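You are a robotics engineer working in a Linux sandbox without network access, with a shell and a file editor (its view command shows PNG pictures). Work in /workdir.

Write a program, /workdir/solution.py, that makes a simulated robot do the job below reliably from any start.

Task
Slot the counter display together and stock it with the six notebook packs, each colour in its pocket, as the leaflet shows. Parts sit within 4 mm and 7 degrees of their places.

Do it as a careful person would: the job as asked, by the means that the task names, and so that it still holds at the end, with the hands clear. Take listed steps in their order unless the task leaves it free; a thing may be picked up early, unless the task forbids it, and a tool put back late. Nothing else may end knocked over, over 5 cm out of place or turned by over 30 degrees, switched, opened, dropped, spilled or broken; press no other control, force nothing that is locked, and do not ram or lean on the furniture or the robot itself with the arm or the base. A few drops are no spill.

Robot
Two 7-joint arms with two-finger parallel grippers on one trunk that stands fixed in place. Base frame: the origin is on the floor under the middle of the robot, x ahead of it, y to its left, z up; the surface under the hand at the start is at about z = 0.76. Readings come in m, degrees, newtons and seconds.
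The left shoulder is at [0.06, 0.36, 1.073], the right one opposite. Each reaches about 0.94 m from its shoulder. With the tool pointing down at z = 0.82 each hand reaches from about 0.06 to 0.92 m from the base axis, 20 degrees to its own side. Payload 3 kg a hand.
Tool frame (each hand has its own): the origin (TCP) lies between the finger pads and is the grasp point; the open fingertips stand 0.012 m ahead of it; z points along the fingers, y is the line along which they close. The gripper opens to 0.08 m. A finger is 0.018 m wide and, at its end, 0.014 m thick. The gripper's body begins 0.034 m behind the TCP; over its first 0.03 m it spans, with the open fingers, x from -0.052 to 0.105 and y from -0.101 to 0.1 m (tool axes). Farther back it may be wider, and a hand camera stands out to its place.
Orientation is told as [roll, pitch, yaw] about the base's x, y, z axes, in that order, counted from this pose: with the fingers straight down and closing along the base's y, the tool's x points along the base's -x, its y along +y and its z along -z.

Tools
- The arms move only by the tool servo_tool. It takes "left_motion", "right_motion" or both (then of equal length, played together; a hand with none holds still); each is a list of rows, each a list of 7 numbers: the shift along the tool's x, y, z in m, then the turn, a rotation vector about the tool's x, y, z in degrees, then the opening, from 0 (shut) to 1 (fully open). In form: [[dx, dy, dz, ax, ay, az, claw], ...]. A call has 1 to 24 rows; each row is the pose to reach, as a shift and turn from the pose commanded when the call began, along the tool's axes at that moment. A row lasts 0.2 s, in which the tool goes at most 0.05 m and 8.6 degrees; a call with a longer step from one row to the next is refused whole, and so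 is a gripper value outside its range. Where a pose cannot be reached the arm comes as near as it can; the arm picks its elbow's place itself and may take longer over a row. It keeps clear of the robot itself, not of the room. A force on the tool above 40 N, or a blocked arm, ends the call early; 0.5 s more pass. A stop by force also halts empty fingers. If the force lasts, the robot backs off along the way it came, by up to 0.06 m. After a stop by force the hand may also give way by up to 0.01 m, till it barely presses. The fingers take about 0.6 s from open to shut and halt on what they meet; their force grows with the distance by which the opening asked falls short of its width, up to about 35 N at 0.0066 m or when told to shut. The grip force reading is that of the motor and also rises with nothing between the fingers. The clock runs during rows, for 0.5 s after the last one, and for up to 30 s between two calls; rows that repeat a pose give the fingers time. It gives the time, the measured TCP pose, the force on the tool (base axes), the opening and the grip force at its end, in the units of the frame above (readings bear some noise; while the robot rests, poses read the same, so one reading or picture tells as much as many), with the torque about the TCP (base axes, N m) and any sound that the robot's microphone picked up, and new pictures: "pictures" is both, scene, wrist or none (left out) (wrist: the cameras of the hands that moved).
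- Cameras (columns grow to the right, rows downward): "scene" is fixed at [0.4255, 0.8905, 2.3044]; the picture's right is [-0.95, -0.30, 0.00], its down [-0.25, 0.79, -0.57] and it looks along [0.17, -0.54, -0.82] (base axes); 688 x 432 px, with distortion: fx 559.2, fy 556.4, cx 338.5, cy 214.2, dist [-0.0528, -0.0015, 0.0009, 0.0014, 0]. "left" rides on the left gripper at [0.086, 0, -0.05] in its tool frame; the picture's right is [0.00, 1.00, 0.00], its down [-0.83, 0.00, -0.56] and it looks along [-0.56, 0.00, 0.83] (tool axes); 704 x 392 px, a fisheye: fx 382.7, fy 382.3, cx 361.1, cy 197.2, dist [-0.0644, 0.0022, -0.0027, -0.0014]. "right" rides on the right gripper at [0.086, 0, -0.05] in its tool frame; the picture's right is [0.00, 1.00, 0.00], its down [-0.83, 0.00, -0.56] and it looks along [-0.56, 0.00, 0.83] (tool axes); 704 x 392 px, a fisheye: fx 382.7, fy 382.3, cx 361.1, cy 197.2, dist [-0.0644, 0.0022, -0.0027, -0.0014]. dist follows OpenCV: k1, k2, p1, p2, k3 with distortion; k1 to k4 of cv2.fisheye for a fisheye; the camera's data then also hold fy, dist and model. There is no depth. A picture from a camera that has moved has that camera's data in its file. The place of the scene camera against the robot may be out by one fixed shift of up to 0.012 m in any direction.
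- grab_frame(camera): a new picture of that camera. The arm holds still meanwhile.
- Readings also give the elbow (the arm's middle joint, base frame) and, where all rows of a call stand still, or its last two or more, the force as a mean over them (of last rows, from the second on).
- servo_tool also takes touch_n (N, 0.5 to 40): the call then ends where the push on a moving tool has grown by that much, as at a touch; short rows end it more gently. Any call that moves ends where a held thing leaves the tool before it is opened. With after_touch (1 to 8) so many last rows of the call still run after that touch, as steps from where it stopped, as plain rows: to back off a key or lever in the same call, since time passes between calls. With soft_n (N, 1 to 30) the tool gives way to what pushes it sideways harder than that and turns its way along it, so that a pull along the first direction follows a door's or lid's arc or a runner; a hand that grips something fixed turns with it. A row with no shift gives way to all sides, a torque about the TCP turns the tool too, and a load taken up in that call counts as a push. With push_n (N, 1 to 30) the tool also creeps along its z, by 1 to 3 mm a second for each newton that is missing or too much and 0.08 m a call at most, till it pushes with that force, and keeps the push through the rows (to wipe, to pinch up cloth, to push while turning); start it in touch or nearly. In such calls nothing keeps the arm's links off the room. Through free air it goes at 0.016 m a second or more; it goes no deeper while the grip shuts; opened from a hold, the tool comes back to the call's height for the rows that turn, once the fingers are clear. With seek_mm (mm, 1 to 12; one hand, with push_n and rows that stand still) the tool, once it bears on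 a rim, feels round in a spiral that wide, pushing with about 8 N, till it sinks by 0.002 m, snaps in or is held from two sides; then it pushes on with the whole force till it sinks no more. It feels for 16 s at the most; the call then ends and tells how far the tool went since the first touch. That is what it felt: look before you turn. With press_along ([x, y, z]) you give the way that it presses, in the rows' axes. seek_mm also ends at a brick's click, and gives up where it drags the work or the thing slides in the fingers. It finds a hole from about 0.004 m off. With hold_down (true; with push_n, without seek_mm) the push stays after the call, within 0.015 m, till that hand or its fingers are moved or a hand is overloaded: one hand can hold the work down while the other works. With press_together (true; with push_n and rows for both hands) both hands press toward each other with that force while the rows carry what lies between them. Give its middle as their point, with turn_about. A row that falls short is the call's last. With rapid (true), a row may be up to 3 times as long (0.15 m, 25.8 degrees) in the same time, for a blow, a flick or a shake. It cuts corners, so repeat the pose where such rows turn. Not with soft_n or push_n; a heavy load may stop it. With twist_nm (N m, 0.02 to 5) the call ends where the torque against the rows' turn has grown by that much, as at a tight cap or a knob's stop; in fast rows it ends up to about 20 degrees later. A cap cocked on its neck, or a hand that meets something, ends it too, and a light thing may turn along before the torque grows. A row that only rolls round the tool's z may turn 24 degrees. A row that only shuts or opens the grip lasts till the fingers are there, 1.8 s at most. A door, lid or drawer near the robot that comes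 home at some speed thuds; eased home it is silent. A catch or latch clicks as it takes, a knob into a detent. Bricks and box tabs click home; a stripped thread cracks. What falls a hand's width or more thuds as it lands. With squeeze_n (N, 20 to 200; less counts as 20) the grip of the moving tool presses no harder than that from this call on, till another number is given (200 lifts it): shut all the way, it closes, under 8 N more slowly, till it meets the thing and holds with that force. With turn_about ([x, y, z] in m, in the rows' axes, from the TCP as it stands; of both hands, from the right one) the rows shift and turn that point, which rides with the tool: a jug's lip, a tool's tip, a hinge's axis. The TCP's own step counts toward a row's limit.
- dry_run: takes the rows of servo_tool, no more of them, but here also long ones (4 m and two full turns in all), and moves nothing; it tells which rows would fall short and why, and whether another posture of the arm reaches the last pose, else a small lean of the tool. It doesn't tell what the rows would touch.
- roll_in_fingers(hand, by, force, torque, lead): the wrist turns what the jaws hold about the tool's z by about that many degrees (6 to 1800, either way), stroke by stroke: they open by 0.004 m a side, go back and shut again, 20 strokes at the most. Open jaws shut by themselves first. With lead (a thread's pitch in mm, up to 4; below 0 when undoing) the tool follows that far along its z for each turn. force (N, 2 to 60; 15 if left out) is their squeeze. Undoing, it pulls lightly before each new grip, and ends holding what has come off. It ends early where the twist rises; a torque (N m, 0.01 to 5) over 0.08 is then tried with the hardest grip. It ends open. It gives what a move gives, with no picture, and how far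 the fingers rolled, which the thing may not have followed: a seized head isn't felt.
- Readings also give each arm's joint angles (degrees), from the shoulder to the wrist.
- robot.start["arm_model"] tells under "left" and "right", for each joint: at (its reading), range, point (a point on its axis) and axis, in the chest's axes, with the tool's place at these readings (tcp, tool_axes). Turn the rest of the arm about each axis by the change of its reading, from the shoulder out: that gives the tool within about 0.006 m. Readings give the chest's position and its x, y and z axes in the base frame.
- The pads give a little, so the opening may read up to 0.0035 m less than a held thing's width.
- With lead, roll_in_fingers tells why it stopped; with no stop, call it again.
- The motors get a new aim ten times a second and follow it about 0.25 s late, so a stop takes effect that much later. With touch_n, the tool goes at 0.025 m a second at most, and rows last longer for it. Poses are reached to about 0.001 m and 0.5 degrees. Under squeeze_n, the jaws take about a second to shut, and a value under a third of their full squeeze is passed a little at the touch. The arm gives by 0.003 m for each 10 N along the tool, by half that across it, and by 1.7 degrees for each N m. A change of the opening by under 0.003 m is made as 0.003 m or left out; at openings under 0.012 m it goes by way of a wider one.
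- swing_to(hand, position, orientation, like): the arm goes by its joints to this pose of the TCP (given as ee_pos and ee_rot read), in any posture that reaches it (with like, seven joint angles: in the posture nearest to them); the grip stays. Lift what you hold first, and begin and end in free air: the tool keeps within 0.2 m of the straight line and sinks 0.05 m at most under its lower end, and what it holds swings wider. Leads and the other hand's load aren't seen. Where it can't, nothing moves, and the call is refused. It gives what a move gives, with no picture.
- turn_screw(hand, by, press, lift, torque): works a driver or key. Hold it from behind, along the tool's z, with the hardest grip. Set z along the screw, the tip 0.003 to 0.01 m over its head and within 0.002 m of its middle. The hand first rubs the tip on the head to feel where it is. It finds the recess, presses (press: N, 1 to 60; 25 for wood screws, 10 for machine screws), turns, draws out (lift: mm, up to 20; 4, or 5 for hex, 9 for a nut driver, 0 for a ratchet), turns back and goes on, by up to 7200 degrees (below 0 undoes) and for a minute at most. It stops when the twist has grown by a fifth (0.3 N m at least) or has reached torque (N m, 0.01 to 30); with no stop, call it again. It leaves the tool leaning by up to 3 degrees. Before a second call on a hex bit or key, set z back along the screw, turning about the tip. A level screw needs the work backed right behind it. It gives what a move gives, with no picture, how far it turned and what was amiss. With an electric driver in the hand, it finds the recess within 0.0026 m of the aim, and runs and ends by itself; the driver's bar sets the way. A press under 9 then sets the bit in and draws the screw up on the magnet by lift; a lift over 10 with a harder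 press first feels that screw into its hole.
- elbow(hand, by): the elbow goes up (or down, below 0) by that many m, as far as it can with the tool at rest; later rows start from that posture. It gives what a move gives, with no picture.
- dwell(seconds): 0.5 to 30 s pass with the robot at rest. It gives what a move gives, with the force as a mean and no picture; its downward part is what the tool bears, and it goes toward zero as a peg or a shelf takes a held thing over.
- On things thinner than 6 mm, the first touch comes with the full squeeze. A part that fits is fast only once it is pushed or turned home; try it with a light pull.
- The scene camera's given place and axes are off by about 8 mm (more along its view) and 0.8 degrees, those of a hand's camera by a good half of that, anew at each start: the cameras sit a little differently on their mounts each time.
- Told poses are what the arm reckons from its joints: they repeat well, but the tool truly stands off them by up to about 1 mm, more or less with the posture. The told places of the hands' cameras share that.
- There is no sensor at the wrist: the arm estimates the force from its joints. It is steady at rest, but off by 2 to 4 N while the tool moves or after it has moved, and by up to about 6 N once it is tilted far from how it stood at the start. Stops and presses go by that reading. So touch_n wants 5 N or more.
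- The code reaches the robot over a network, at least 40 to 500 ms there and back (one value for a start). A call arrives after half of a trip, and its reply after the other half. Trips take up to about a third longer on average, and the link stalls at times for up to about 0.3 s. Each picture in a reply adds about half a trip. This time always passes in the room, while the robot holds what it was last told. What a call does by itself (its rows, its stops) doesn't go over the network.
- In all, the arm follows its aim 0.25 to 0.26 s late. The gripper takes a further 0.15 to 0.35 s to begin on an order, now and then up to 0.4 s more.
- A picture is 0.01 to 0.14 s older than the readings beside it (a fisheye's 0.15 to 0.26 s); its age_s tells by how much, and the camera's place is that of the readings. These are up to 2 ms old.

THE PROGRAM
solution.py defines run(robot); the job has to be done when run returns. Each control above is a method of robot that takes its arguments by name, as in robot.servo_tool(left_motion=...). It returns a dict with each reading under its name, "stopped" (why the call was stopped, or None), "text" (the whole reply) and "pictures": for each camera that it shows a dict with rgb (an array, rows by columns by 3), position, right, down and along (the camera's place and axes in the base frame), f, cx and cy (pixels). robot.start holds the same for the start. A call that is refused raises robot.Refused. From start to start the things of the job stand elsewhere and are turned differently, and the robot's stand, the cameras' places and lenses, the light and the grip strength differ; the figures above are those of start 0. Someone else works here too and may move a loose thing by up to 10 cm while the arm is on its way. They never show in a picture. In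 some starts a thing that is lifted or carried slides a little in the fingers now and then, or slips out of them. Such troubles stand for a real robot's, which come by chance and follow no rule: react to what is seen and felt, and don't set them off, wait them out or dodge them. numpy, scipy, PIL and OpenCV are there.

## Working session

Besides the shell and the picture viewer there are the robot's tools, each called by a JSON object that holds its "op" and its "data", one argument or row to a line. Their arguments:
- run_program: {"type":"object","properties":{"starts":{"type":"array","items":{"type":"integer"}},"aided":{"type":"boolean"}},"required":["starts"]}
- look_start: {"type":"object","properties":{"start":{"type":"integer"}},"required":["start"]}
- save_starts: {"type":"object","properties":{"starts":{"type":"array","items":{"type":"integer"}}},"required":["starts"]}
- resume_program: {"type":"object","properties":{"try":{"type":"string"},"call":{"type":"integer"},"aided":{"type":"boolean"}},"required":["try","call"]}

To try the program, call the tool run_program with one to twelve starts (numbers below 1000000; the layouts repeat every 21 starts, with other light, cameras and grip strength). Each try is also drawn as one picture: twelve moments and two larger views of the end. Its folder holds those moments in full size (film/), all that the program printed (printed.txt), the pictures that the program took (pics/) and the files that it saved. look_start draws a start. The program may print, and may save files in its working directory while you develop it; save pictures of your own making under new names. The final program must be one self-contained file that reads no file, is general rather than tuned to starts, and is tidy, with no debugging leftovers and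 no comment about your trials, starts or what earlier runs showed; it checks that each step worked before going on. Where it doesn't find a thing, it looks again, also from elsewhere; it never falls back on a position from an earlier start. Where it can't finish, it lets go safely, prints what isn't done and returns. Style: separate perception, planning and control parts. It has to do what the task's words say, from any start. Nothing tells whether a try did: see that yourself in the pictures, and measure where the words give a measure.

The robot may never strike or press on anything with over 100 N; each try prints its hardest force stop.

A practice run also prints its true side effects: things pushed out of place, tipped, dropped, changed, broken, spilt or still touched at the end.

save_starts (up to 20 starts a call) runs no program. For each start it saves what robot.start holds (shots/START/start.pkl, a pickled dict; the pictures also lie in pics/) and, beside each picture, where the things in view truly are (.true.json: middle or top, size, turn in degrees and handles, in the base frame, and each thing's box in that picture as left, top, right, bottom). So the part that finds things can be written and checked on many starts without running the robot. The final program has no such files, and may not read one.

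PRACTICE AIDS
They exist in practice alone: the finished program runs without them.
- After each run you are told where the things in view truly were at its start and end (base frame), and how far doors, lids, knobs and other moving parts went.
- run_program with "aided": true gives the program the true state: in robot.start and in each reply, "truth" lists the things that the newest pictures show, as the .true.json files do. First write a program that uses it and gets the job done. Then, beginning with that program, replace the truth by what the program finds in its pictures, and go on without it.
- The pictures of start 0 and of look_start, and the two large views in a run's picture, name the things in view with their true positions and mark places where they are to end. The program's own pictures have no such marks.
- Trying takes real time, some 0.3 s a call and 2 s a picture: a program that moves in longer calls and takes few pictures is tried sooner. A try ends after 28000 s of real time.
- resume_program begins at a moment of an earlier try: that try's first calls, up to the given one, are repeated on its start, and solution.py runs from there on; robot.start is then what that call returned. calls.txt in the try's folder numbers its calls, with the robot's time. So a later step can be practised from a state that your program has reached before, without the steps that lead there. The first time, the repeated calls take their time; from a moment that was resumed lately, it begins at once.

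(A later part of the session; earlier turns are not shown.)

```bash
cd /workdir && cat src/e_job.py
```

```text
# ======================================================================================
# JOB
# ======================================================================================

REST = {hand: tool_pose((0.38, 0.57 * SIDE[hand], 1.06)) for hand in HANDS}
SURVEYS = (
    (("left", (0.4, 0.22, 1.12), 0, 0), ("left", (0.6, 0.25, 1.12), 0, 0),
     ("right", (0.4, -0.2, 1.12), 0, 0), ("right", (0.62, -0.2, 1.13), -25, 0),
     ("right", (0.74, -0.4, 1.13), 10, -10)),
    (("left", (0.42, 0.45, 1.15), -50, 0), ("left", (0.66, 0.3, 1.15), -90, 0),
     ("left", (0.42, 0.15, 1.15), 30, 0), ("right", (0.42, -0.15, 1.15), -30, 0),
     ("right", (0.45, -0.5, 1.15), 40, 0), ("right", (0.72, -0.2, 1.15), -40, -10)),
)
GOOD_FIT = 0.5
ATTEMPTS = 4
SEATED = 0.007                                  # a part this near to its floor is past all narrows


class Table:
    """What stands where, as far as the pictures have shown. A group is a thing on the table,
    followed by the parts that it holds."""

    def __init__(self):
        self.mounts = {hand: np.eye(4) for hand in HANDS}
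        self.display = loaded("plinth")
        self.racks = [loaded("board rack", BOARD_RACK), loaded("pack rack", PACK_RACK),
                      loaded("post stand", POST_STAND)]
        self.loose = []

    @property
    def groups(self):
        return [self.display, *self.racks, *self.loose]

    @property
    def racked(self):
        return [body for rack in self.racks for body in rack]

    def scene(self, without=()):
        return [body for group in self.groups for body in group if body not in without]

    def group_of(self, body):
        return next(group for group in self.groups if body in group)

    def remove(self, body):
        self.group_of(body).remove(body)
        self.loose = [group for group in self.loose if group]

    def read(self, views):
        """Finds the whole kit. Returns the name of something that it could not find, if any."""
        scene = []
        for group in [self.display, *self.racks]:
            find(views, group, scene)
            scene += group
            if support(views, group, scene) < 0.7 * GOOD_FIT:
                return group[0].kind
        self.loose = []
        self.calibrate(views, self.groups)
        wanted = ["low riser", "tall riser"] * 2
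        while wanted:
            riser = find_loose(views, set(wanted), self.scene())
            if riser is None:
                return wanted[0]
            wanted.remove(riser.kind)
            self.loose.append([riser])
        self.calibrate(views, self.groups)
        packs = self.racks[1][1:]
        for pack, colour in zip(packs, pack_colours(views, packs, self.scene())):
            pack.name = f"{colour} pack"
        return None

    def calibrate(self, views, groups):
        """Finds how each camera truly sits on its hand, from its views of things of known shape."""
        mounts = {hand: Freedom([view for view in views if view.hand == hand], [0.003, 0.003, 0.008] + [0.4] * 3)
                  for hand in HANDS}
        for view in views:
            view.pose = view.told @ self.mounts[view.hand]
        refine(views, [body for group in groups for body in group], self.scene(),
               [*mounts.values(), *map(on_table, groups), *unsteady(views)], (6, 4, 2.5, 2))
        for hand, freedom in mounts.items():
            self.mounts[hand] = self.mounts[hand] @ step_pose(freedom.moved)

    def confirm(self, views, group, span=0.012, held=()):
        """Looks for a group near where it was. Tells whether it is there."""
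        before, scene = group[0].pose, [*self.scene(), *held]
        level = pose((*before[:2, 3], TABLE_Z), yaw_of(before))
        place_bodies(group, level)
        search(views, group, scene, level, [span, span, 0, 0, 0, 300 * span], budget=1500)
        refine(views, group, scene, [on_table(group), *unsteady(views)])
        if support(views, group, scene) >= GOOD_FIT:
            return True
        place_bodies(group, level)
        return False

    def find_again(self, views, group):
        """Looks far and wide for a group that is no longer where it was."""
        before, others = group[0].pose, self.scene(without=group)
        starts = [before @ pose((x, y, 0), yaw) for x, y, yaw in
                  itertools.product((-0.08, 0, 0.08), (-0.08, 0, 0.08), (-30, 0, 30))]
        for look in (lambda: hunt(views, group, others, starts, 0.04, 15), lambda: find(views, group, others)):
            look()
            if support(views, group, self.scene()) >= GOOD_FIT:
                return True
            place_bodies(group, before)
        return False

    def measure_part(self, views, part, spread, spans):
        """Fits one part on its own, beside the group that it stands in."""
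        fit = fit_near(views, part, [], self.scene(), part.pose, spans,
                       lambda: [Freedom([part], spread, part.pose)])
        return fit >= 0.8 * GOOD_FIT

    def measure_held(self, views, part, tool, span):
        """Fits a held part and the display at once; the first view is that of the holding hand.
        A post shows too little of its ends to tell how high it is held."""
        frame, ends = pose(tool[:3, 3] - part.pose[:3, 3]) @ part.pose, part.kind != "post"
        fit = fit_near(views, part, self.display, [*self.scene(), part], frame,
                       [span * ends, min(span, 0.003), span * ends, 0, 1000 * span, 0],
                       lambda: [Freedom([part], [0.001 + 0.002 * ends, 0.001, 0.003 * ends, 0.4, 3, 0.4], frame),
                                Freedom(self.display, [0.002, 0.002, 0.001, 0.15, 0.15, 0.5], self.display[0].pose),
                                *unsteady(views[1:], 0.001, 0.3)])
        return fit >= 0.8 * GOOD_FIT


def leaflet():
    """The leaflet's steps: the name of each part, and its place on the plinth."""
    steps = [("panel", panel_place(x)) for x in SLOT_X]
    steps += [(kind, board_place(kind)) for kind in BOARD_HEIGHT]
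    steps += [(kind, pocket_place(row, side)) for row, kind in ((1, "low riser"), (2, "tall riser"))
              for side in (0, 1)]
    steps += [(f"{colour} pack", pocket_place(row, side, POCKET_FLOOR[row]))
              for row, colours in enumerate(POCKETS) for side, colour in enumerate(colours)]
    return steps + [("post", post_place(x)) for x in HOLE_X] + [("header", HEADER_PLACE)]


class Job:
    def __init__(self, robot):
        self.arms, self.table = Arms(robot), Table()
        self.held = {}                  # hand: (part, the tool's pose in the part's frame)
        self.steps = leaflet()
        self.site, self.homes = None, {}

    # ---- Moving and looking

    def view(self, hand):
        arms = self.arms
        return View(arms.picture(hand), hand, self.table.mounts[hand],
                    {h: arms.tool(h) for h in HANDS}, {h: arms.opening(h) for h in HANDS})

    def movers(self, hand):
        return hand_movers(self.arms.opening(hand), *self.held.get(hand, ()))

    def hand_at(self, hand, tool=None):
        bodies = self.movers(hand)
        move_bodies(bodies, self.arms.aim[hand] if tool is None else tool)
        return bodies

    def go(self, hand, goal, make_way=True):
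        """Takes a hand and its load along a free route; an idle hand in the way goes to rest first."""
        other, start = OTHER[hand], self.arms.aim[hand]
        path, room = route(hand, start, goal, self.movers(hand), self.table.scene())
        if room < -0.002:
            raise Trouble(f"there is no free way for the {hand} hand")
        if make_way and other not in self.held:
            if clearance(self.movers(hand), path, self.hand_at(other), 0.08).min() < 0.065:
                self.rest(other)
        self.arms.travel(hand, path)

    def rest(self, hand):
        with suppress(FellShort):
            self.go(hand, REST[hand], make_way=False)
        if self.arms.wound_up(hand):
            self.arms.unwind(hand, REST[hand])

    def look_from(self, hand, tool):
        self.arms.set_opening(hand, FULL_OPENING)
        with suppress(FellShort):
            self.go(hand, tool)
        return self.view(hand)

    def look_at(self, hand, target, bearings, **options):
        """A view of the target by an empty hand, whose bearings count toward the other side."""
        keep_off = self.hand_at(OTHER[hand]) if OTHER[hand] in self.held else []
        tool = plan_lookout(hand, target, [-SIDE[hand] * bearing for bearing in bearings],
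                            self.table.scene(), keep_off, **options)
        if tool is None:
            raise Trouble(f"the {hand} hand finds no place to look from")
        return self.look_from(hand, tool)

    def survey(self):
        views = []
        for hand in HANDS:
            self.arms.straight(hand, raised(self.arms.aim[hand], 1.12 - self.arms.aim[hand][2, 3]))
        for stations in SURVEYS:
            for hand in HANDS:
                self.arms.straight(OTHER[hand], raised(REST[OTHER[hand]], 0.06), 0.045)
                for _, position, yaw, pitch in (station for station in stations if station[0] == hand):
                    self.arms.straight(hand, tool_pose(position, yaw, pitch), 0.045)
                    views.append(self.view(hand))
            missing = self.table.read(views)
            if missing is None:
                return
        raise Trouble(f"the {missing} was not found")

    def locate(self, group, views, span=0.012):
        """Makes sure of a group's place from these views, or else from further ones."""
        held = [body for hand in self.held for body in self.hand_at(hand)[2:]]
        if self.table.confirm(views, group, span, held):
            return
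        target = group[0].middle
        hands = sorted((hand for hand in HANDS if hand not in self.held), key=lambda h: -SIDE[h] * target[1])
        views = []
        for bearings in ((0, 30), (60, 90), (-40, -20)):
            views.append(self.look_at(hands[0], target, bearings, distances=(0.42, 0.48, 0.55), slants=((58, 0), (45, 0))))
            if self.table.find_again(views, group):
                return
        raise Trouble(f"the {group[0].name} is lost")

    # ---- Taking and putting down

    def take(self, part, plan):
        """Grips a part. The plan gives the grasp for the part's present place."""
        group = self.table.group_of(part)
        for _ in range(6):
            grasp = plan()
            if grasp is None:
                raise Trouble(f"the {part.name} cannot be gripped where it is")
            hand, before = grasp.hand, part.pose
            above = within_reach(hand, backed_off(part.pose @ grasp.grip, 0.065))
            views = [self.look_from(hand, above)]
            self.locate(group, views)
            if gap_between(before, part.pose)[0] > 0.008 or gap_between(before, part.pose)[1] > 5:
                continue
            if part is not group[0] and not self.table.measure_part(views, part, [0.001, 0.0007, 0, 1, 0, 0.5], (0.004, 0, 0, 4.5, 0, 0)):
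                raise Trouble(f"the {part.name} is not in its rack")
            if self.close_on(part, grasp):
                return hand
        raise Trouble(f"the {part.name} could not be gripped")

    def close_on(self, part, grasp):
        arms, hand, tool, width = self.arms, grasp.hand, part.pose @ grasp.grip, width_of(part)
        arms.set_opening(hand, gape_for(part))
        arms.straight(hand, within_reach(hand, backed_off(tool, 0.035)))
        stopped = arms.follow({hand: leg(hand, arms.aim[hand], tool, 0.005)}, touch_n=8)
        if not stopped:
            arms.settle(hand, tool, np.zeros(3), 0.0006)
            asked, squeeze = hold_for(part)
            arms.set_opening(hand, asked, squeeze)
            if max(asked + 0.002, width - 0.003) < arms.opening(hand) < width + 0.003:
                self.held[hand] = part, grasp.grip
                return True
            arms.set_opening(hand, gape_for(part))
        arms.straight(hand, within_reach(hand, backed_off(tool, 0.04)))
        return False

    def lift_out(self, hand):
        part, grip = self.held[hand]
        self.table.remove(part)
        up = (self.arms.aim[hand] @ inverse(grip))[:3, 2]
        self.arms.straight(hand, pose(0.035 * up) @ self.arms.aim[hand], 0.008)

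    def let_go(self, hand):
        part, grip = self.held.pop(hand)
        self.arms.set_opening(hand, gape_for(part))
        away = raised(backed_off(self.arms.aim[hand], 0.035), 0.01)
        self.arms.straight(hand, within_reach(hand, away), 0.012)

    def lower(self, hand, distance, newtons=8.0, narrows=()):
        """Goes down that far, gently at first, at last and past the narrows, which are given as depths.
        Returns how much of the way is left."""
        start = self.arms.tool(hand)[2, 3]
        depths = np.linspace(0, distance, int(np.ceil(distance / 0.0011)) + 1)[1:]
        near = np.abs(depths[:, None] - [0.003, *narrows, distance - 0.003]).min(1) < 0.0045
        self.arms.probe(hand, [-depth * EZ for depth in depths[near | (np.arange(len(depths)) % 8 == 0)]], newtons)
        return distance - (start - self.arms.tool(hand)[2, 3])

    # ---- Making room

    def frame_at_site(self):
        return [Body("plinth", self.site), *(Body(kind, self.site @ place) for kind, place in self.steps
                                             if kind == "panel" or kind in BOARD_HEIGHT),
                *self.table.display[1:]]

    def clear_away(self, zone):
        """Sets aside the risers that stand in the zone, or where they could not be gripped later."""
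        table, frame, goals = self.table, self.frame_at_site(), {}

        def fine(riser, others):
            place = next(place for name, place in self.steps if name == riser.kind)
            pocket = raised(self.site @ place, self.drop_height(riser))
            return (clearance([Body(riser.kind, np.eye(4))], riser.pose, zone)[0] >= 0.02
                    and any(plan_grasp(riser, others + frame, pocket @ turn, frame) for turn in turns_of(riser)))

        def plan(riser):
            others = table.scene(without=[riser])
            low, high = sorted(rack[0].pose[1, 3] for rack in table.racks[:2])
            spots = table_spots(riser.pose[:3, 3], (low - 0.115, high + 0.25))
            rooms = clearance([Body(riser.kind, np.eye(4))], spots, [*others, *frame, *zone])
            for margin, (spot, room) in itertools.product((0.05, 0.025), zip(spots, rooms)):
                if room >= margin and fine(Body(riser.kind, spot), others):
                    options = [(plan_grasp(riser, others, spot @ turn, others), spot @ turn) for turn in turns_of(riser)]
                    options = [option for option in options if option[0]]
                    if options:
                        grasp, goals[riser] = min(options, key=lambda option: option[0].cost)
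                        return grasp
            return None

        for _ in range(12):
            risers = [riser for riser, in table.loose
< truncated lines 311-341 >
...ngle < slack * SITE_TURN:
                self.site = plinth.pose
                return
            if distance > SITE_SHIFT * (1 if angle < SITE_TURN else 1.6):
                self.drag_plinth()
            else:
                self.turn_plinth()
        raise Trouble("the plinth could not be brought within reach")

    def hover(self, tools, group):
        """Brings shut hands over these poses. Tells whether the group still stands as it did."""
        before = group[0].pose
        for hand in HANDS:
            if hand not in tools or len(tools) > 1 and hand == "right":
                self.rest(hand)
        for hand, tool in tools.items():
            self.arms.set_opening(hand, 0)
            self.go(hand, raised(tool, 0.05), make_way=False)
        self.locate(group, [self.view(hand) for hand in tools])
        distance, angle = gap_between(before, group[0].pose)
        return distance < 0.005 and angle < 2

    def rise_and_see(self, hands, group):
        aim = self.arms.aim
        self.arms.follow({hand: [raised(aim[hand], lift) for lift in (0.01, 0.04, 0.07, 0.1)] for hand in hands})
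        aim.update({hand: self.arms.tool(hand) for hand in hands})
        self.locate(group, [self.view(hand) for hand in hands], 0.03)

    def drag(self, group, hand, tools, newtons):
        """Draws a thing over the table with shut fingertips on its top."""
        arms = self.arms
        if self.hover({hand: tools[0]}, group):
            arms.straight(hand, raised(tools[0], 0.006))
            if self.lower(hand, 0.012, 6) > 0.001:
                start = arms.tool(hand)
                path = [pose(tool[:3, 3] - tools[0][:3, 3]) @ arms.aim[hand] for tool in tools]
                arms.follow({hand: path[:1] * 2 + path}, push_n=newtons)
                arms.aim[hand] = arms.tool(hand)
                move_bodies(group, pose((arms.tool(hand) - start)[:3, 3] * (1, 1, 0)))
            self.rise_and_see([hand], group)

    def drag_plinth(self):
        display = self.table.display
        self.clear_away(swept_by(display[0], self.site))
        plan = plan_drag(display[0], self.site, self.table.scene(without=display))
        if plan is None:
            raise Trouble("no hand gets at the plinth")
        self.drag(display, *plan, 15)

    def turn_plinth(self):
        arms, display = self.arms, self.table.display
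        self.clear_away(swept_by(display[0], self.site))
        plan = plan_turn(display[0], self.site, self.table.scene(without=display))
        if plan is None:
            plan = plan_turn(display[0], self.site, self.table.racked)
            if plan is None:
                raise Trouble("there is no room to turn the plinth")
            hands = [body for grip in plan[0].values() for place in plan[1] for body in hand_bodies(place @ grip, 0)]
            self.clear_away(swept_by(display[0], self.site) + hands)
        grips, places = plan
        tools = {hand: places[0] @ grip for hand, grip in grips.items()}
        if not self.hover(tools, display):
            return
        down = {hand: [raised(tool, lift) for lift in np.linspace(0.045, 0, 10)] for hand, tool in tools.items()}
        if not arms.follow(down, touch_n=10):
            arms.carry_between([np.eye(4)] * 10)
            arms.carry_between([place @ inverse(places[0]) for place in places])
            place_bodies(display, places[-1])
            apart = unit(arms.tool("left")[:3, 3] - arms.tool("right")[:3, 3])
            arms.follow({hand: [pose(apart * SIDE[hand] * 0.008) @ arms.aim[hand]] * 2 for hand in HANDS})
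        self.rise_and_see(HANDS, display)

    def calibrate(self):
        plinth, views = self.table.display[0], []
        for hand in HANDS:
            for bearing, distance in ((0, 0.24), (85, 0.3), (160, 0.24), (60, 0.2)):
                views.append(self.look_at(hand, plinth.middle, (bearing, bearing - 20, bearing + 20),
                                          distances=distance + np.array([0, 0.04, 0.08, 0.14]), slants=((60, 0),)))
        self.locate(self.table.display, views)
        self.table.calibrate(views, [self.table.display])

    def slide_rack(self, rack, goal):
        """Slides a rack over the table by the foremost part in it."""
        table = self.table
        self.clear_away([Body(rack[0].kind, goal)])
        handle = min(rack[1:], key=lambda part: part.middle[0])
        hand = self.take(handle, lambda: plan_grasp(handle, table.scene(), goal @ inverse(rack[0].pose) @ handle.pose,
                                                    table.scene(without=rack)))
        motion = goal @ inverse(rack[0].pose)
        self.arms.follow({hand: leg(hand, self.arms.aim[hand], motion @ self.arms.aim[hand], 0.005, 2)})
        move_bodies(rack, motion)
        self.let_go(hand)

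    def pull_rack(self, rack):
        goal = plan_pull(rack, self.table.scene(without=[*rack, *(riser for riser, in self.table.loose)]))
        if goal is not None:
            self.homes.setdefault(rack[0], rack[0].pose)
            self.slide_rack(rack, goal)

    def return_racks(self):
        """A rack that was drawn far goes back as soon as its far parts are out."""
        for rack in self.table.racks:
            home = self.homes.get(rack[0])
            if home is not None and rack[0].kind != "post stand" and rack[1:] and all_in_reach(rack, home):
                if gap_between(rack[0].pose, home)[0] > 0.03:
                    self.slide_rack(rack, home)

    # ---- Fitting a part

    def drop_height(self, part):
        """Fingers do not fit into a pocket, so a riser is let go from the pocket's mouth."""
        if "riser" not in part.kind:
            return 0.0
        wall = BOARD_HEIGHT["high board" if part.kind == "low riser" else "tall board"]
        return wall - part.shape.size[2] + RISER_DEPTH + 0.003

    def fetch(self, name, place):
        """Takes the handiest part of that name. Returns the hand and the place, turned to suit it."""
        table, places = self.table, {}

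        def plan(part):
            options = [(plan_grasp(part, table.scene(), raised(table.display[0].pose @ place @ turn, self.drop_height(part)),
                                   table.scene(without=[part])), place @ turn) for turn in turns_of(part)]
            grasp, places[part] = min(options, key=lambda option: cost_of(option[0]))
            return grasp

        def choose():
            parts = [part for part in table.scene(without=table.display) if part.name == name]
            return min(parts, key=lambda part: (name != "panel" and cost_of(plan(part)), part.middle[0]))

        part = choose()
        group = table.group_of(part)
        if name == "post":
            too_far = group[0] not in self.homes and max(cost_of(plan(post)) for post in group[1:]) > 0.5
        else:
            too_far = part is not group[0] and not any(in_reach(grasp, part.pose) for grasp in grasps(part))
        if too_far:
            self.pull_rack(group)
        elif part is group[0] and plan(part) is None:
            self.clear_away([])
        part = choose()
        hand = self.take(part, lambda: plan(part))
        part.goal = places[part]
        self.lift_out(hand)
        return hand

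    def watch(self, hand, target, kind):
        """The other hand's view of the place where the part goes in."""
        bearings = {"panel": (70, 55, 85), "post": (100, 115, 85)}.get(kind, (45, 30, 60))
        return self.look_at(OTHER[hand], target, bearings)

    def align(self, hand, place, lift, span, watcher=None):
        """Measures the held part against the display, then brings it that high over its place.
        Returns by how much its foot was off."""
        part, grip = self.held[hand]
        views = [self.view(hand), watcher or self.view(OTHER[hand])]
        tool = self.arms.tool(hand)
        part.pose = tool @ inverse(grip)
        self.locate(self.table.display, views, 0.004)
        if not self.table.measure_held(views, part, tool, span):
            raise Trouble(f"the {part.name} is not to be seen in the fingers")
        grip = inverse(part.pose) @ tool
        self.held[hand] = part, grip
        goal = self.table.display[0].pose @ raised(place, lift)
        foot = np.outer((-0.5, 0.5), part.shape.size * EX)
        miss = np.abs(apply(goal, foot) - apply(part.pose, foot))[:, :2].max()
        self.arms.settle(hand, goal @ grip, apply(inverse(grip), foot[1]))
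        return miss

    def insert(self, hand, place):
        table, arms = self.table, self.arms
        part, grip = self.held[hand]
        plinth, drop = table.display[0], self.drop_height(part)
        if part.kind == "panel":
            corner = pose((0.07, 0, 0))
            entering = place @ corner @ pose(pitch=2.5) @ inverse(corner)
        elif part.kind in POCKETED:
            entering = pose((0, -0.0015, 0)) @ place
        else:
            entering = place
        body = [Body(part.kind, np.eye(4))]
        high = lift_for(body, plinth.pose @ entering, table.display, 0.014) + 0.02
        low = lift_for(body, plinth.pose @ entering, table.display, 0.004) + 0.003 * (part.kind == "post")
        self.go(hand, plinth.pose @ raised(entering, high) @ grip)
        watcher = self.watch(hand, apply(plinth.pose @ raised(entering, low), (0, 0, 0.02)), part.kind)
        self.align(hand, entering, low + 0.002, 0.012, watcher)
        for attempt in range(6):
            for _ in range(3):
                if self.align(hand, entering, low, 0.003) < 0.0012:
                    break
            if part.kind == "panel":
                self.slot_in(hand, entering, place)
            elif part.kind in POCKETED:
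                self.slide_in(hand, place, drop)
            else:
                self.work_in(hand, place)
            if self.height_over(hand, place) < (drop + 0.003 if drop else SEATED):
                return
            arms.straight(hand, raised(arms.aim[hand], low - self.height_over(hand, place)), 0.01)
            arms.straight(hand, plinth.pose @ raised(entering, low + 0.002) @ self.held[hand][1], 0.01)
        raise Trouble(f"the {part.name} does not go in")

    def height_over(self, hand, place):
        """How high the held part is over that place on the plinth."""
        return (self.arms.tool(hand) - self.table.display[0].pose @ place @ self.held[hand][1])[2, 3]

    def work_in(self, hand, place):
        """Lowers the held part into its place. Where it catches, it is wiggled under a light push."""
        part = self.held[hand][0]
        for _ in range(4):
            height = self.height_over(hand, place)
            self.lower(hand, height + 0.0035, 8, [height - NOTCH_ENTRY] * (part.kind in BOARD_HEIGHT))
            height = self.height_over(hand, place)
            if height < SEATED:
                return
            self.arms.wiggle(hand, raised(self.table.display[0].pose @ place, height), 0.002)
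            if not SEATED < self.height_over(hand, place) < height - 0.002:
                return

    def slide_in(self, hand, place, drop):
        """A pocket's back wall is higher than its front: the part keeps off that wall till it is
        past its top, and then goes down close along it."""
        arms = self.arms
        if self.lower(hand, 0.011) < 0.002:
            arms.follow({hand: [pose(self.table.display[0].pose[:3, 1] * 0.002) @ arms.aim[hand]] * 2})
            if drop:
                self.lower(hand, self.height_over(hand, place) - drop)
            else:
                self.work_in(hand, place)

    def slot_in(self, hand, entering, place):
        """A panel's back corner finds the slot first; then its foot follows and is levelled."""
        arms, across = self.arms, self.table.display[0].pose[:3, 0]
        grip, deep = self.held[hand][1], SLOT_DEPTH - 0.012
        for width in (0, 0.003, 0.0045):
            if self.height_over(hand, entering) > deep + 0.003:
                if width:
                    sweep = [across * width * share - 0.001 * EZ for share in np.sin(np.linspace(0, 2 * np.pi, 21))]
                    arms.follow({hand: [pose(shift) @ arms.aim[hand] for shift in sweep]})
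                self.lower(hand, self.height_over(hand, entering) - deep, 6)
        if self.height_over(hand, entering) <= deep + 0.003:
            level = arms.aim[hand] @ inverse(entering @ grip) @ place @ grip
            arms.follow({hand: leg(hand, arms.aim[hand], level, 0.002, 0.8)})
            self.lower(hand, self.height_over(hand, place) + 0.0035)

    def check(self, hand, part, place):
        """Measures where the part has come to stand on the display."""
        table = self.table
        part.pose = table.display[0].pose @ place
        table.display.append(part)
        self.arms.set_opening(hand, FULL_OPENING)
        views = [self.view(hand), self.view(OTHER[hand])]
        self.locate(table.display, views, 0.004)
        seen = table.measure_part(views, part, [0.002, 0.001, 0.0005, 1, 0.5, 0.5], (0.003, 0.002, 0, 0, 0, 0))
        middle = pose(part.shape.middle)
        distance, angle = gap_between(table.display[0].pose @ place @ middle, part.pose @ middle)
        if not seen or distance > 0.005 or angle > 5:
            print(f"the {part.name} does not sit in its place")

    def fit(self, name, place):
        for hand in HANDS:
            if self.arms.wound_up(hand) and hand not in self.held:
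                self.rest(hand)
        hand = next(iter(self.held), None) or self.fetch(name, place)
        part = self.held[hand][0]
        self.insert(hand, part.goal)
        self.let_go(hand)
        self.check(hand, part, part.goal)

    # ---- The whole job

    def recover(self):
        """Brings the hands back into free air after a step that went wrong."""
        arms = self.arms
        for hand in HANDS:
            if hand in self.held and not arms.holds(hand):
                self.find_dropped(hand)

    def find_dropped(self, hand):
        part, grip = self.held.pop(hand)
        last = self.arms.tool(hand) @ inverse(grip)
        part.pose = pose((*last[:2, 3], TABLE_Z), yaw_of(last))
        self.table.loose.append([part])
        self.arms.set_opening(hand, FULL_OPENING)
        self.arms.straight(hand, within_reach(hand, raised(self.arms.aim[hand], 0.08)))
        self.locate([part], [self.view(hand)], 0.04)

    def persist(self, step, *arguments):
        for _ in range(ATTEMPTS - 1):
            try:
                return step(*arguments)
            except Trouble as trouble:
                print(f"Trying again: {trouble}.")
                self.recover()
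        return step(*arguments)

    def work(self):
        for step in (self.survey, self.bring_plinth, self.calibrate):
            self.persist(step)
        while self.steps:
            self.persist(self.fit, *self.steps[0])
            self.steps.pop(0)
            self.persist(self.return_racks)


def run(robot):
    job = Job(robot)
    job.work()
    for hand in HANDS:
        job.rest(hand)
```

```bash
cd /workdir && sed -n 305,345p src/e_job.py; cat build.py; cat dev/tail.py; cat dev/hooks.py; ls dev runs
```

```text
                        grasp, goals[riser] = min(options, key=lambda option: option[0].cost)
                        return grasp
            return None

        for _ in range(12):
            risers = [riser for riser, in table.loose
                      if not fine(riser, table.scene(without=[riser, *table.display]))]
            if not risers:
                return
            free = [riser for riser in risers if plan_grasp(riser, table.scene())]
            if not free:
                self.nudge(risers[0])
                continue
            riser = max(free, key=lambda body: body.middle[2])
            hand = self.take(riser, lambda: plan(riser))
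            self.lift_out(hand)
            self.go(hand, raised(goals[riser] @ self.held[hand][1], 0.015))
            self.lower(hand, 0.017)
            riser.pose = goals[riser]
            table.loose.append([riser])
            self.let_go(hand)
        raise Trouble("the risers could not be set aside")

    def nudge(self, riser):
        plan = plan_nudge(riser, self.table.scene())
        if plan is None:
            raise Trouble(f"the {riser.name} is hemmed in")
        self.drag(self.table.group_of(riser), *plan, 6)

    def bring_plinth(self):
        """Slides the plinth to where both hands reach all of it, and turns it to face the robot."""
        table, plinth = self.table, self.table.display[0]
        self.site = plan_site(plinth, table.racked)
        for attempt in range(12):
            distance, angle = gap_between(plinth.pose, self.site)
            slack = 1 + attempt // 8
            if distance < slack * SITE_SHIFT and angle < slack * SITE_TURN:
                self.site = plinth.pose
                return
            if distance > SITE_SHIFT * (1 if angle < SITE_TURN else 1.6):
                self.drag_plinth()
#!/usr/bin/env python3
"""build.py final | build.py [key=value ...] [state=runs/.../state_xxx.pkl]"""
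import sys, glob, base64, zlib, re
src = ''.join(open(f).read() for f in sorted(glob.glob('/workdir/src/[a-e]*_*.py')))
if sys.argv[1:] != ['final']:
    cfg = {}; exp = ''
    for a in sys.argv[1:]:
        k, v = a.split('=')
        if k == 'state':
            cfg['state'] = base64.b64encode(zlib.compress(open(v, 'rb').read())).decode()
            cfg['call'] = int(re.search(r'state_(\d+)', v).group(1)); cfg['skip'] = re.search(r'state_\d+_(survey|bring_plinth|calibrate|fit)', v).group(1); print('resume at call', cfg['call'])
        elif k == 'exp': exp = open(v).read()
        else: cfg[k] = eval(v)
    src += open('/workdir/dev/tail.py').read().replace('__HOOKS__', open('/workdir/dev/hooks.py').read()).replace('__CFG__', repr(cfg)) + exp
compile(src, 'solution.py', 'exec')
open('/workdir/solution.py', 'w').write(src)
print(len(src.splitlines()), 'lines')


# ---------------- DEV TAIL ----------------
import pickle as _pk, base64 as _b64, time as _tm, traceback as _tb, zlib as _zl
np.set_printoptions(precision=4, suppress=True, linewidth=220)
_CFG = __CFG__
_S = dict(n=0, t=0.0, truth={}, job=None, k=0, shots={})
def _log(*a):
    line = ' '.join(map(str, (f"[{_S['n']:4d} {_S['t']:6.1f}]", *a))); open('log.txt', 'a').write(line + '\n'); _S['last'] = line[-160:]
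def _fmt(T):
    e = Rotation.from_matrix(T[:3, :3]).as_euler('xyz', degrees=True)
    return '(%.1f %.1f %.1f | %.2f %.2f %.2f)' % (*(T[:3, 3] * 1e3), *e)
def _d(a, b):
    s = pose_step(inverse(a) @ b)
    return '(%.2f %.2f %.2f | %.2f %.2f %.2f)' % (*(s[:3] * 1e3), *s[3:])
class _Robot:
    def __init__(s, r): s.r = r; s.start = r.start; s.Refused = r.Refused; _S['t'] = r.start['time_s']
    def __getattr__(s, name):
        f = getattr(s.r, name)
        def g(**kw):
            _S['n'] += 1
            out = f(**kw); _S['t'] = out.get('time_s', _S['t'])
            if out.get('truth'): _S['truth'] = out['truth']
            if name != 'grab_frame':
                hs = [h for h in HANDS if h + '_motion' in kw or kw.get('hand') == h]
                snd = [l for l in out.get('text', '').split('\n') if 'sound' in l.lower() or 'heard' in l.lower() or 'fell short' in l.lower()]
                if 'push_n' in kw and _CFG.get('pushtext'): _log(out['text'][:400])
                if out.get('stopped') or snd or 'push_n' in kw or _CFG.get('verbose') or 'touch_n' in kw:
                    _log('   .', name, {k: v for k, v in kw.items() if 'motion' not in k}, 'STOP ' + str(out['stopped']).replace('the force on the tool changed by as much as was asked', 'touch').replace('stopped in ', '').replace("; the commanded pose now lies on the row's line, as far along as the tool got", '')[:_CFG.get('stoplen', 60)] if out.get('stopped') else '', *snd,
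                         *[f"{h[0]} {np.array(out[h + '_ee_pos'])} F{out[h + '_contact_force']} w{out[h + '_gripper_width']}" for h in hs])
            return out
        return g
def _overlay(view, bodies, scene, sc=1.5):
    im = cv2.resize(np.ascontiguousarray(view.rgb[:, :, ::-1]), None, fx=sc, fy=sc, interpolation=cv2.INTER_CUBIC)
    for l in outlines([view], bodies, scene, 300):
        for (u, v), o in zip(view.project(l.points), l.borne_out()):
            cv2.circle(im, (int(((u + .5) * sc - .5) * 16), int(((v + .5) * sc - .5) * 16)), 14, (0, 255, 0) if o else (255, 0, 255), -1, cv2.LINE_AA, 4)
    return np.ascontiguousarray(im[::-1, ::-1])
def _save(tag, views, bodies, scene, force=False):
    if not (_CFG.get('overlays') or force): return
    ims = [_overlay(v, bodies, scene, 1.5 if len(views) < 3 else 1) for v in views[:8]]
    nc = 1 if len(ims) < 3 else 2
    while len(ims) % nc: ims.append(ims[0] * 0)
    _S['k'] += 1
    cv2.imwrite(f"o{_S['n']:04d}_{_S['k']:03d}_{tag.replace(' ', '_')}.jpg", np.vstack([np.hstack(ims[i:i + nc]) for i in range(0, len(ims), nc)]))
def _wrap(cls, name, before=None, after=None):
    f = getattr(cls, name)
    def g(self, *a, **k):
        ctx = before(self, *a, **k) if before else None
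        r = f(self, *a, **k)
        if after: after(self, ctx, r, *a, **k)
        return r
    setattr(cls, name, g)
__HOOKS__
class _P(_pk.Pickler):
    def persistent_id(s, o):
        if isinstance(o, Shape): return 'S' + next(k for k, v in SHAPES.items() if v is o)
        if isinstance(o, _Robot): return 'R'
        if isinstance(o, type) and o.__name__ in globals() and globals()[o.__name__] is o and o.__module__ == __name__: return 'C' + o.__name__
        return None
    def reducer_override(s, o):
        if type(o).__module__ == __name__ and not isinstance(o, (type, Shape, _Robot)) and hasattr(o, '__dict__'):
            import copyreg
            return copyreg._reconstructor, (type(o), object, None), {k: v for k, v in o.__dict__.items() if k != 'state'}
        return NotImplemented
class _U(_pk.Unpickler):
    def persistent_load(s, i): return SHAPES[i[1:]] if i[0] == 'S' else _S['robot'] if i == 'R' else globals()[i[1:]]
def _dump(job, tag):
    with open(f"state_{_S['n']:04d}_{tag.replace(' ', '_')}.pkl", 'wb') as f: _P(f).dump(job)
_run = run
def run(robot):
    import io
    _S['robot'] = robot = _Robot(robot)
    if _CFG.get('state'):
        job = _U(io.BytesIO(_zl.decompress(_b64.b64decode(_CFG['state'])))).load()
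        job.arms.state = robot.start; _S['n'] = _CFG['call']
        def init(self, robot): self.__dict__.update(job.__dict__)
        Job.__init__ = init
    t = _tm.process_time()
    try: _run(robot)
    except _Done: _log('DEV STOP')
    except Exception: _log('EXC', '\n'.join(l for l in _tb.format_exc().split('\n') if ('File' in l and not l.endswith(' in g')) or l[:1] not in ' ')[-700:])
    print(_S.get('last', ''))
    _log('end; cpu %.0f' % (_tm.process_time() - t))
    if _CFG.get('shots'): _pk.dump(_S['shots'], open('shots.pkl', 'wb'))
class _Done(BaseException): pass
def _rel(tb, p): return _fmt(inverse(tb.display[0].pose) @ p.pose)
_wrap(Table, 'read', None, lambda s, c, r, views: (_log('read ->', r, *[f"\n      {g[0].kind} {_fmt(g[0].pose)} sup {support(views, g, s.scene()):.2f}" for g in s.groups], [p.name for p in s.racks[1][1:]]), _save('read', views, s.scene(), s.scene(), r is not None)))
_wrap(Table, 'calibrate', None, lambda s, c, r, views, groups: (_log('mounts', *[_d(np.eye(4), s.mounts[h]) for h in HANDS], 'plinth', _fmt(s.display[0].pose)), len(groups) == 1 and _save('calib', views, groups[0], s.scene())))
_wrap(Table, 'confirm', lambda s, v, g, *a, **k: g[0].pose, lambda s, c, r, views, g, *a, **k: ((not r or gap_between(c, g[0].pose)[0] > 0.001) and _log('  confirm', g[0].kind, r, _d(c, g[0].pose), 'sup %.2f' % support(views, g, s.scene())), not r and _save('NOconfirm ' + g[0].kind, views, g, s.scene(), True)))
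_wrap(Table, 'find_again', lambda s, v, g: g[0].pose, lambda s, c, r, views, g: (_log('  find_again', g[0].kind, r, _d(c, g[0].pose)), _save('again ' + g[0].kind, views, g, s.scene(), True)))
_wrap(Table, 'measure_part', lambda s, v, p, *a, **k: p.pose, lambda s, c, r, views, p, *a, **k: (_log('  part', p.name, r, _d(c, p.pose), 'sup %.2f' % support(views, [p], s.scene())), _save('part ' + p.name, views, [p], s.scene(), not r)))
_wrap(Table, 'measure_held', lambda s, v, p, *a, **k: (p.pose, s.display[0].pose), lambda s, c, r, views, p, *a, **k: (_log('  held', r, 'moved', _d(c[0], p.pose), 'disp', _d(c[1], s.display[0].pose), 'rel', _rel(s, p), 'sup', *['%.2f' % support([v], [p], [*s.scene(), p]) for v in views]), _save('held ' + p.name, views, [p, *s.display], [*s.scene(), p], not r)))
def _stage(name):
    def before(s, *a, **k):
        tag = name + (' ' + a[0] if a and isinstance(a[0], str) else '')
        _S['stage'] = _S.get('stage', 0) + 1
        _dump(s, tag); _log('=====', tag)
        if _S['stage'] > _CFG.get('stages', 99): raise _Done()
    _wrap(Job, name, before)
    f = getattr(Job, name)
    def g(s, *a, **k):
        if _CFG.get('skip') and name != _CFG['skip']: return
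        _CFG['skip'] = None
        return f(s, *a, **k)
    setattr(Job, name, g)
for _n in ('survey', 'bring_plinth', 'calibrate', 'fit'): _stage(_n)
_wrap(Job, 'close_on', None, lambda s, c, r, p, g: _log(' close_on', p.name, g.hand, _fmt(g.grip @ DOWN), r, 'w', s.arms.opening(g.hand)))
_wrap(Job, 'lower', None, lambda s, c, r, h, d, *a: _log('  lower %.1f left %.1f' % (d * 1e3, r * 1e3)))
_wrap(Job, 'drag', lambda s, g, h, t, n: _log(' drag', g[0].kind, h, len(t), _fmt(t[0] @ DOWN), _fmt(t[-1] @ DOWN)), lambda s, c, r, g, *a: _log(' dragged to', _fmt(g[0].pose)))
_wrap(Job, 'turn_plinth', lambda s: _log(' turn'), lambda s, c, r, *a: _log(' turned to', _fmt(s.table.display[0].pose)))
_wrap(Job, 'slide_rack', lambda s, r, g: _log(' slide', r[0].kind, _d(r[0].pose, g)))
_wrap(Job, 'nudge', lambda s, r: _log(' nudge', r.kind, _fmt(r.pose)))
_travel = Arms.travel
def _trav(s, hand, path, *a, **k):
    start = s.aim[hand]; q = s.state[hand + '_joint angles']
    try: return _travel(s, hand, path, *a, **k)
    except Trouble:
        _log('TRAVEL FAIL', hand, _fmt(start @ DOWN), '->', _fmt(path[-1] @ DOWN), 'at', _fmt(s.tool(hand) @ DOWN), 'q', q, '->', s.state[hand + '_joint angles'], 'wrist', wrist(hand, start), wrist(hand, path[-1]), 'other', _fmt(s.tool(OTHER[hand]) @ DOWN), 'elbows', s.state['left_elbow'], s.state['right_elbow'], 'WHY', s.robot.r.dry_run(**{hand + '_motion': [[*pose_step(inverse(s.aim[hand]) @ path[-1]).tolist(), 1]]})['text'][:300] if not s.state['stopped'] and _CFG.get('why') else '')
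        raise
Arms.travel = _trav
_wrap(Job, 'insert', None, lambda s, c, r, h, place: _log(' inserted, height %.1f' % (s.height_over(h, place) * 1e3)))
_wrap(Arms, 'unwind', lambda s, h, t: (s.state[h + '_joint angles'], _S['t']), lambda s, c, r, h, t: _log('  unwind', h, c[0], '->', s.state[h + '_joint angles'], '%.1fs' % (_S['t'] - c[1])))
_wrap(Job, 'recover', lambda s: _log('RECOVER', repr(__import__('sys').exc_info()[1])[:200]))
def _fd(s, hand):
    part, grip = s.held[hand]; P = s.arms.tool(hand) @ inverse(grip)
    _log('SLIP', part.name, _fmt(P), 'room below', '%.3f' % clearance([Body(part.kind, np.eye(4))], P, s.table.scene(without=[part]), 0.3)[0])
    if 'riser' not in part.kind and _CFG.get('slipstop'):
        s.arms.robot.grab_frame(camera='scene'); raise _Done()
_wrap(Job, 'find_dropped', _fd)
_wrap(Job, 'lift_out', lambda s, h: _log(' lift', s.held[h][0].name, h))
dev:
base.py
ev.sh
he0_left.npy
he0_right.npy
hooks.py
last.sh
lay.py
layouts.pkl
lib.py
m1.py
m2.py
m3.py
m4.py
m5.py
m6.py
m7.py
meas.py
mini.py
paper.py
pfit.py
pic.py
pp.sh
show.py
slips.py
sub.py
survey_old.py
t1.py
t10.py
t11.py
t12.py
t2.py
t3.py
t4.py
t5.py
t6.py
t7.py
t8.py
t9.py
tail.py
x_board.py
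x_grip.py
x_press.py

runs:
002_start0
003_start0
004_start0
005_start0
005_start1
005_start12
005_start17
005_start4
005_start9
006_start0
007_start0
008_start0
009_start0
010_start0
011_start0
012_start0
013_start0
014_start0
015_start0
016_start0
017_start0
018_start0
019_start0
020_start0
021_start0
022_start0
023_start0
024_start0
025_start0
025_start1
025_start3
025_start4
025_start8
025_start9
026_start0
026_start10
026_start11
026_start13
026_start14
026_start2
026_start3
026_start4
026_start5
026_start6
026_start7
026_start9
```

```bash
cd /workdir && cat dev/lib.py dev/sub.py dev/last.sh dev/ev.sh dev/pic.py dev/slips.py; ls runs/026* | head -30; python dev/slips.py 025 026 | head -80
```

```text
import sys, pickle, time, glob
import numpy as np
np.set_printoptions(precision=4,suppress=True,linewidth=200)
src="".join(open(f).read() for f in sorted(glob.glob("/workdir/src/[a-e]*_*.py")))
exec(compile(src,'solution','exec'))
def mkview(p,mount=np.eye(4)):
    T=np.eye(4); T[:3,3],T[:3,:3]=p['ee']; far=pose((0,0,5))
    h=p['hand']; o='left' if h=='right' else 'right'
    return View(p,h,mount,{h:T,o:far},{h:p['width'],o:0.08})
def overlay(view,bodies,scene,sc=2,crop=None,match=True):
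    im=cv2.resize(np.ascontiguousarray(view.rgb[:,:,::-1]),None,fx=sc,fy=sc,interpolation=cv2.INTER_CUBIC)
    for l in outlines([view],bodies,scene,2000):
        px=view.project(l.points); ok=l.borne_out()
        for (u,v),o in zip(px,ok):
            cv2.circle(im,(int(((u+.5)*sc-.5)*16),int(((v+.5)*sc-.5)*16)),14,(0,255,0) if o else (255,0,255),-1,cv2.LINE_AA,4)
    return np.ascontiguousarray(im[::-1,::-1])
def mosaic(ims,nc,fn='/workdir/v/a.png'):
    ims=list(ims)
    while len(ims)%nc: ims.append(ims[0]*0)
    cv2.imwrite(fn,np.vstack([np.hstack(ims[i:i+nc]) for i in range(0,len(ims),nc)]))
def at(kind,contents,place):
    g=loaded(kind,contents); place_bodies(g,place); return g
import json, os
_CAM=np.eye(4); _CAM[:3,:3]=np.array([[0,1,0],[-0.829,0,-0.559],[-0.559,0,0.829]]).T; _CAM[:3,3]=[0.086,0,-0.05]; _CAM=rigid(_CAM)
class _U(pickle.Unpickler):
    def persistent_load(s,i): return SHAPES[i[1:]] if i[0]=='S' else None if i=='R' else globals()[i[1:]]
def rundir(run): return sorted(glob.glob(f'/workdir/runs/{run}*'))[0]
def load_state(run,call):
    fs=sorted(glob.glob(rundir(run)+'/state_*.pkl')); f=[x for x in fs if int(os.path.basename(x)[6:10])<=call][-1]
    return _U(open(f,'rb')).load()
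def picfile(run,call):
    d=rundir(run)
    files=sorted((f for f in glob.glob(d+'/pics/*.png') if not os.path.basename(f).startswith('000_')),key=lambda f:int(os.path.basename(f).split('_')[0]))
    grabs=[int(l.split()[0]) for l in open(d+'/calls.txt') if 'grab_frame' in l]
    return files[-len(grabs):][int(np.argmin([abs(g-call) for g in grabs]))]
def view_of(run,call,mounts,width=0.08):
    f=picfile(run,call); p=json.load(open(f[:-4]+'.json')); p['rgb']=cv2.imread(f)[:,:,::-1].copy()
    h='left' if 'left' in os.path.basename(f) else 'right'; T=np.eye(4); T[:3,:3]=np.array([p['right'],p['down'],p['along']]).T; T[:3,3]=p['position']
    return View(p,h,mounts[h],{h:rigid(T)@inverse(_CAM),OTHER[h]:pose((0,0,5))},{h:width,OTHER[h]:0.08})
def fmt(T):
    e=Rotation.from_matrix(T[:3,:3]).as_euler('xyz',degrees=True); return '(%.1f %.1f %.1f | %.2f %.2f %.2f)'%(*(T[:3,3]*1e3),*e)
def dd(a,b):
    s=pose_step(inverse(a)@b); return '(%.2f %.2f %.2f | %.2f %.2f %.2f)'%(*(s[:3]*1e3),*s[3:])
A,B,S,C,D,J=['/workdir/src/'+n+'.py' for n in ('a_model','b_perception','bb_search','c_planning','d_control','e_job')]
def sub(f, a, b):
    s=open(f).read(); assert s.count(a)==1, (f,a,s.count(a)); open(f,'w').write(s.replace(a,b))
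def between(f, a, b, new):
    s=open(f).read(); assert s.count(a)==1,(a,s.count(a)); i=s.index(a); j=s.index(b,i) if b else len(s); open(f,'w').write(s[:i]+new+s[j:])
d=$(ls -d /workdir/runs/* | tail -${2:-1} | head -1); echo $d; cut -c1-${1:-200} $d/log.txt | grep -v "touch_n': [0-9.]*}  " | sed 's/  */ /g; s/servo_tool //; s/touch_n/t/'
# usage: ev.sh RUNPREFIX [width]  -> notable events of each start
for d in /workdir/runs/$1_*; do echo "## $(basename $d)"; grep -E "RECOVER|SLIP|FAIL|EXC|Error|Trouble:|limit|again|False|nudge|end;|DEV|GAVE|LOST|FOUND" $d/log.txt | sed 's/  */ /g; s/servo_tool //; s/the commanded pose is now the measured one//' | cut -c1-${2:-170}; done
"""pic.py RUN out.png call [call ...]  -> montage of the pictures that these grab_frame calls took (wrist pictures turned upright)"""
import sys, glob, os, cv2, numpy as np
run, out, calls = sys.argv[1], sys.argv[2], [int(c) for c in sys.argv[3:]]
d = glob.glob(f'/workdir/runs/{run}*')[0]
files = sorted((f for f in glob.glob(d + '/pics/*.png') if not os.path.basename(f).startswith('000_')), key=lambda f: int(os.path.basename(f).split('_')[0]))
grabs = [int(l.split()[0]) for l in open(d + '/calls.txt') if 'grab_frame' in l]
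files = files[-len(grabs):]
ims = []
for c in calls:
    i = int(np.argmin([abs(g - c) for g in grabs])); im = cv2.imread(files[i]); print(grabs[i], files[i])
    if 'scene' not in files[i]: im = np.ascontiguousarray(im[::-1, ::-1])
    ims.append(cv2.resize(im, (704, 392)))
nc = 1 if len(ims) == 1 else 2
while len(ims) % nc: ims.append(ims[0] * 0)
cv2.imwrite(out, np.vstack([np.hstack(ims[i:i + nc]) for i in range(0, len(ims), nc)]))
import re,glob,sys
tot=0
for d in sorted(sum((glob.glob(f'/workdir/runs/{p}*') for p in sys.argv[1:]),[])):
    try: L=open(d+'/log.txt').read().split('\n')
    except: continue
    out=[];cur=None
    for l in L:
        m=re.match(r'\[\s*(\d+)\s+([\d.]+)\]\s+close_on (.*?) (left|right) \((\S+) (\S+) (\S+) \| .*\) True',l)
        if m: cur=[m.group(3),float(m.group(2)),m.group(5),m.group(7),0,'']; out.append(cur); continue
        m=re.search(r'held (True|False) moved \((\S+) (\S+) (\S+) \| (\S+) (\S+) (\S+)\)',l)
        if m and cur and (abs(float(m.group(4)))>3 or m.group(1)=='False'): cur[5]+=f' slide[{m.group(1)[0]} {m.group(2)},{m.group(4)},{m.group(6)}]'
        m=re.match(r'\[\s*\d+\s+([\d.]+)',l)
        if m and 'STOP' in l and 'left the tool' in l and cur: cur[5]+=f' DROP@{float(m.group(1))-cur[1]:.1f}s'
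    tot+=len(out)
    if out: print(d.split('/')[-1],len(out),[f"{i}:{c[0]} x{c[2]} z{c[3]}{c[5]}" for i,c in enumerate(out) if c[5]])
print(tot)
runs/026_start0:
log.txt
pics
printed.txt
solution.py
state_0000_survey.pkl

runs/026_start10:
calls.txt
film
film.png
log.txt
o0197_001_NOconfirm_low_riser.jpg
o0199_002_again_low_riser.jpg
pics
printed.txt
solution.py
state_0000_survey.pkl
state_0014_bring_plinth.pkl
state_0073_calibrate.pkl
state_0094_fit_panel.pkl
state_0142_fit_panel.pkl
state_0187_fit_panel.pkl
state_0260_fit_price_board.pkl
state_0291_fit_low_board.pkl
state_0330_fit_high_board.pkl
state_0365_fit_tall_board.pkl

runs/026_start11:
calls.txt
025_start0 16 ['6:panel x56.7 z141.0 slide[T 1.56,-14.01,0.39]']
025_start1 8 ['7:price board x-68.0 z45.0 DROP@1.7s']
025_start3 14 []
025_start4 14 []
025_start8 10 ['1:low riser x0.0 z29.0 DROP@3.6s', '2:panel x56.7 z141.0 slide[T -5.96,4.14,2.58] slide[T -4.72,3.67,2.26]', '7:price board x-68.0 z45.0 slide[T 6.42,4.98,-3.93] slide[F -1.94,0.45,1.12] slide[T -0.65,15.73,-7.27] slide[F 1.53,6.91,-4.12] slide[T 2.70,7.19,-5.56]', '9:high board x-68.0 z93.0 DROP@4.0s']
025_start9 10 []
026_start10 11 ['2:panel x56.7 z141.0 slide[T 11.37,-23.59,-4.69]', '10:tall board x-35.0 z123.0 DROP@4.0s']
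026_start11 23 ['3:tall riser x30.0 z59.0 DROP@7.7s', '22:green pack x0.0 z141.5 DROP@2.1s']
026_start2 5 ['4:panel x56.7 z141.0 DROP@12.5s']
026_start7 16 ['5:panel x56.7 z141.0 slide[T 6.38,-17.01,-2.29]', '15:tall riser x0.0 z59.0 DROP@5.8s']
127
```

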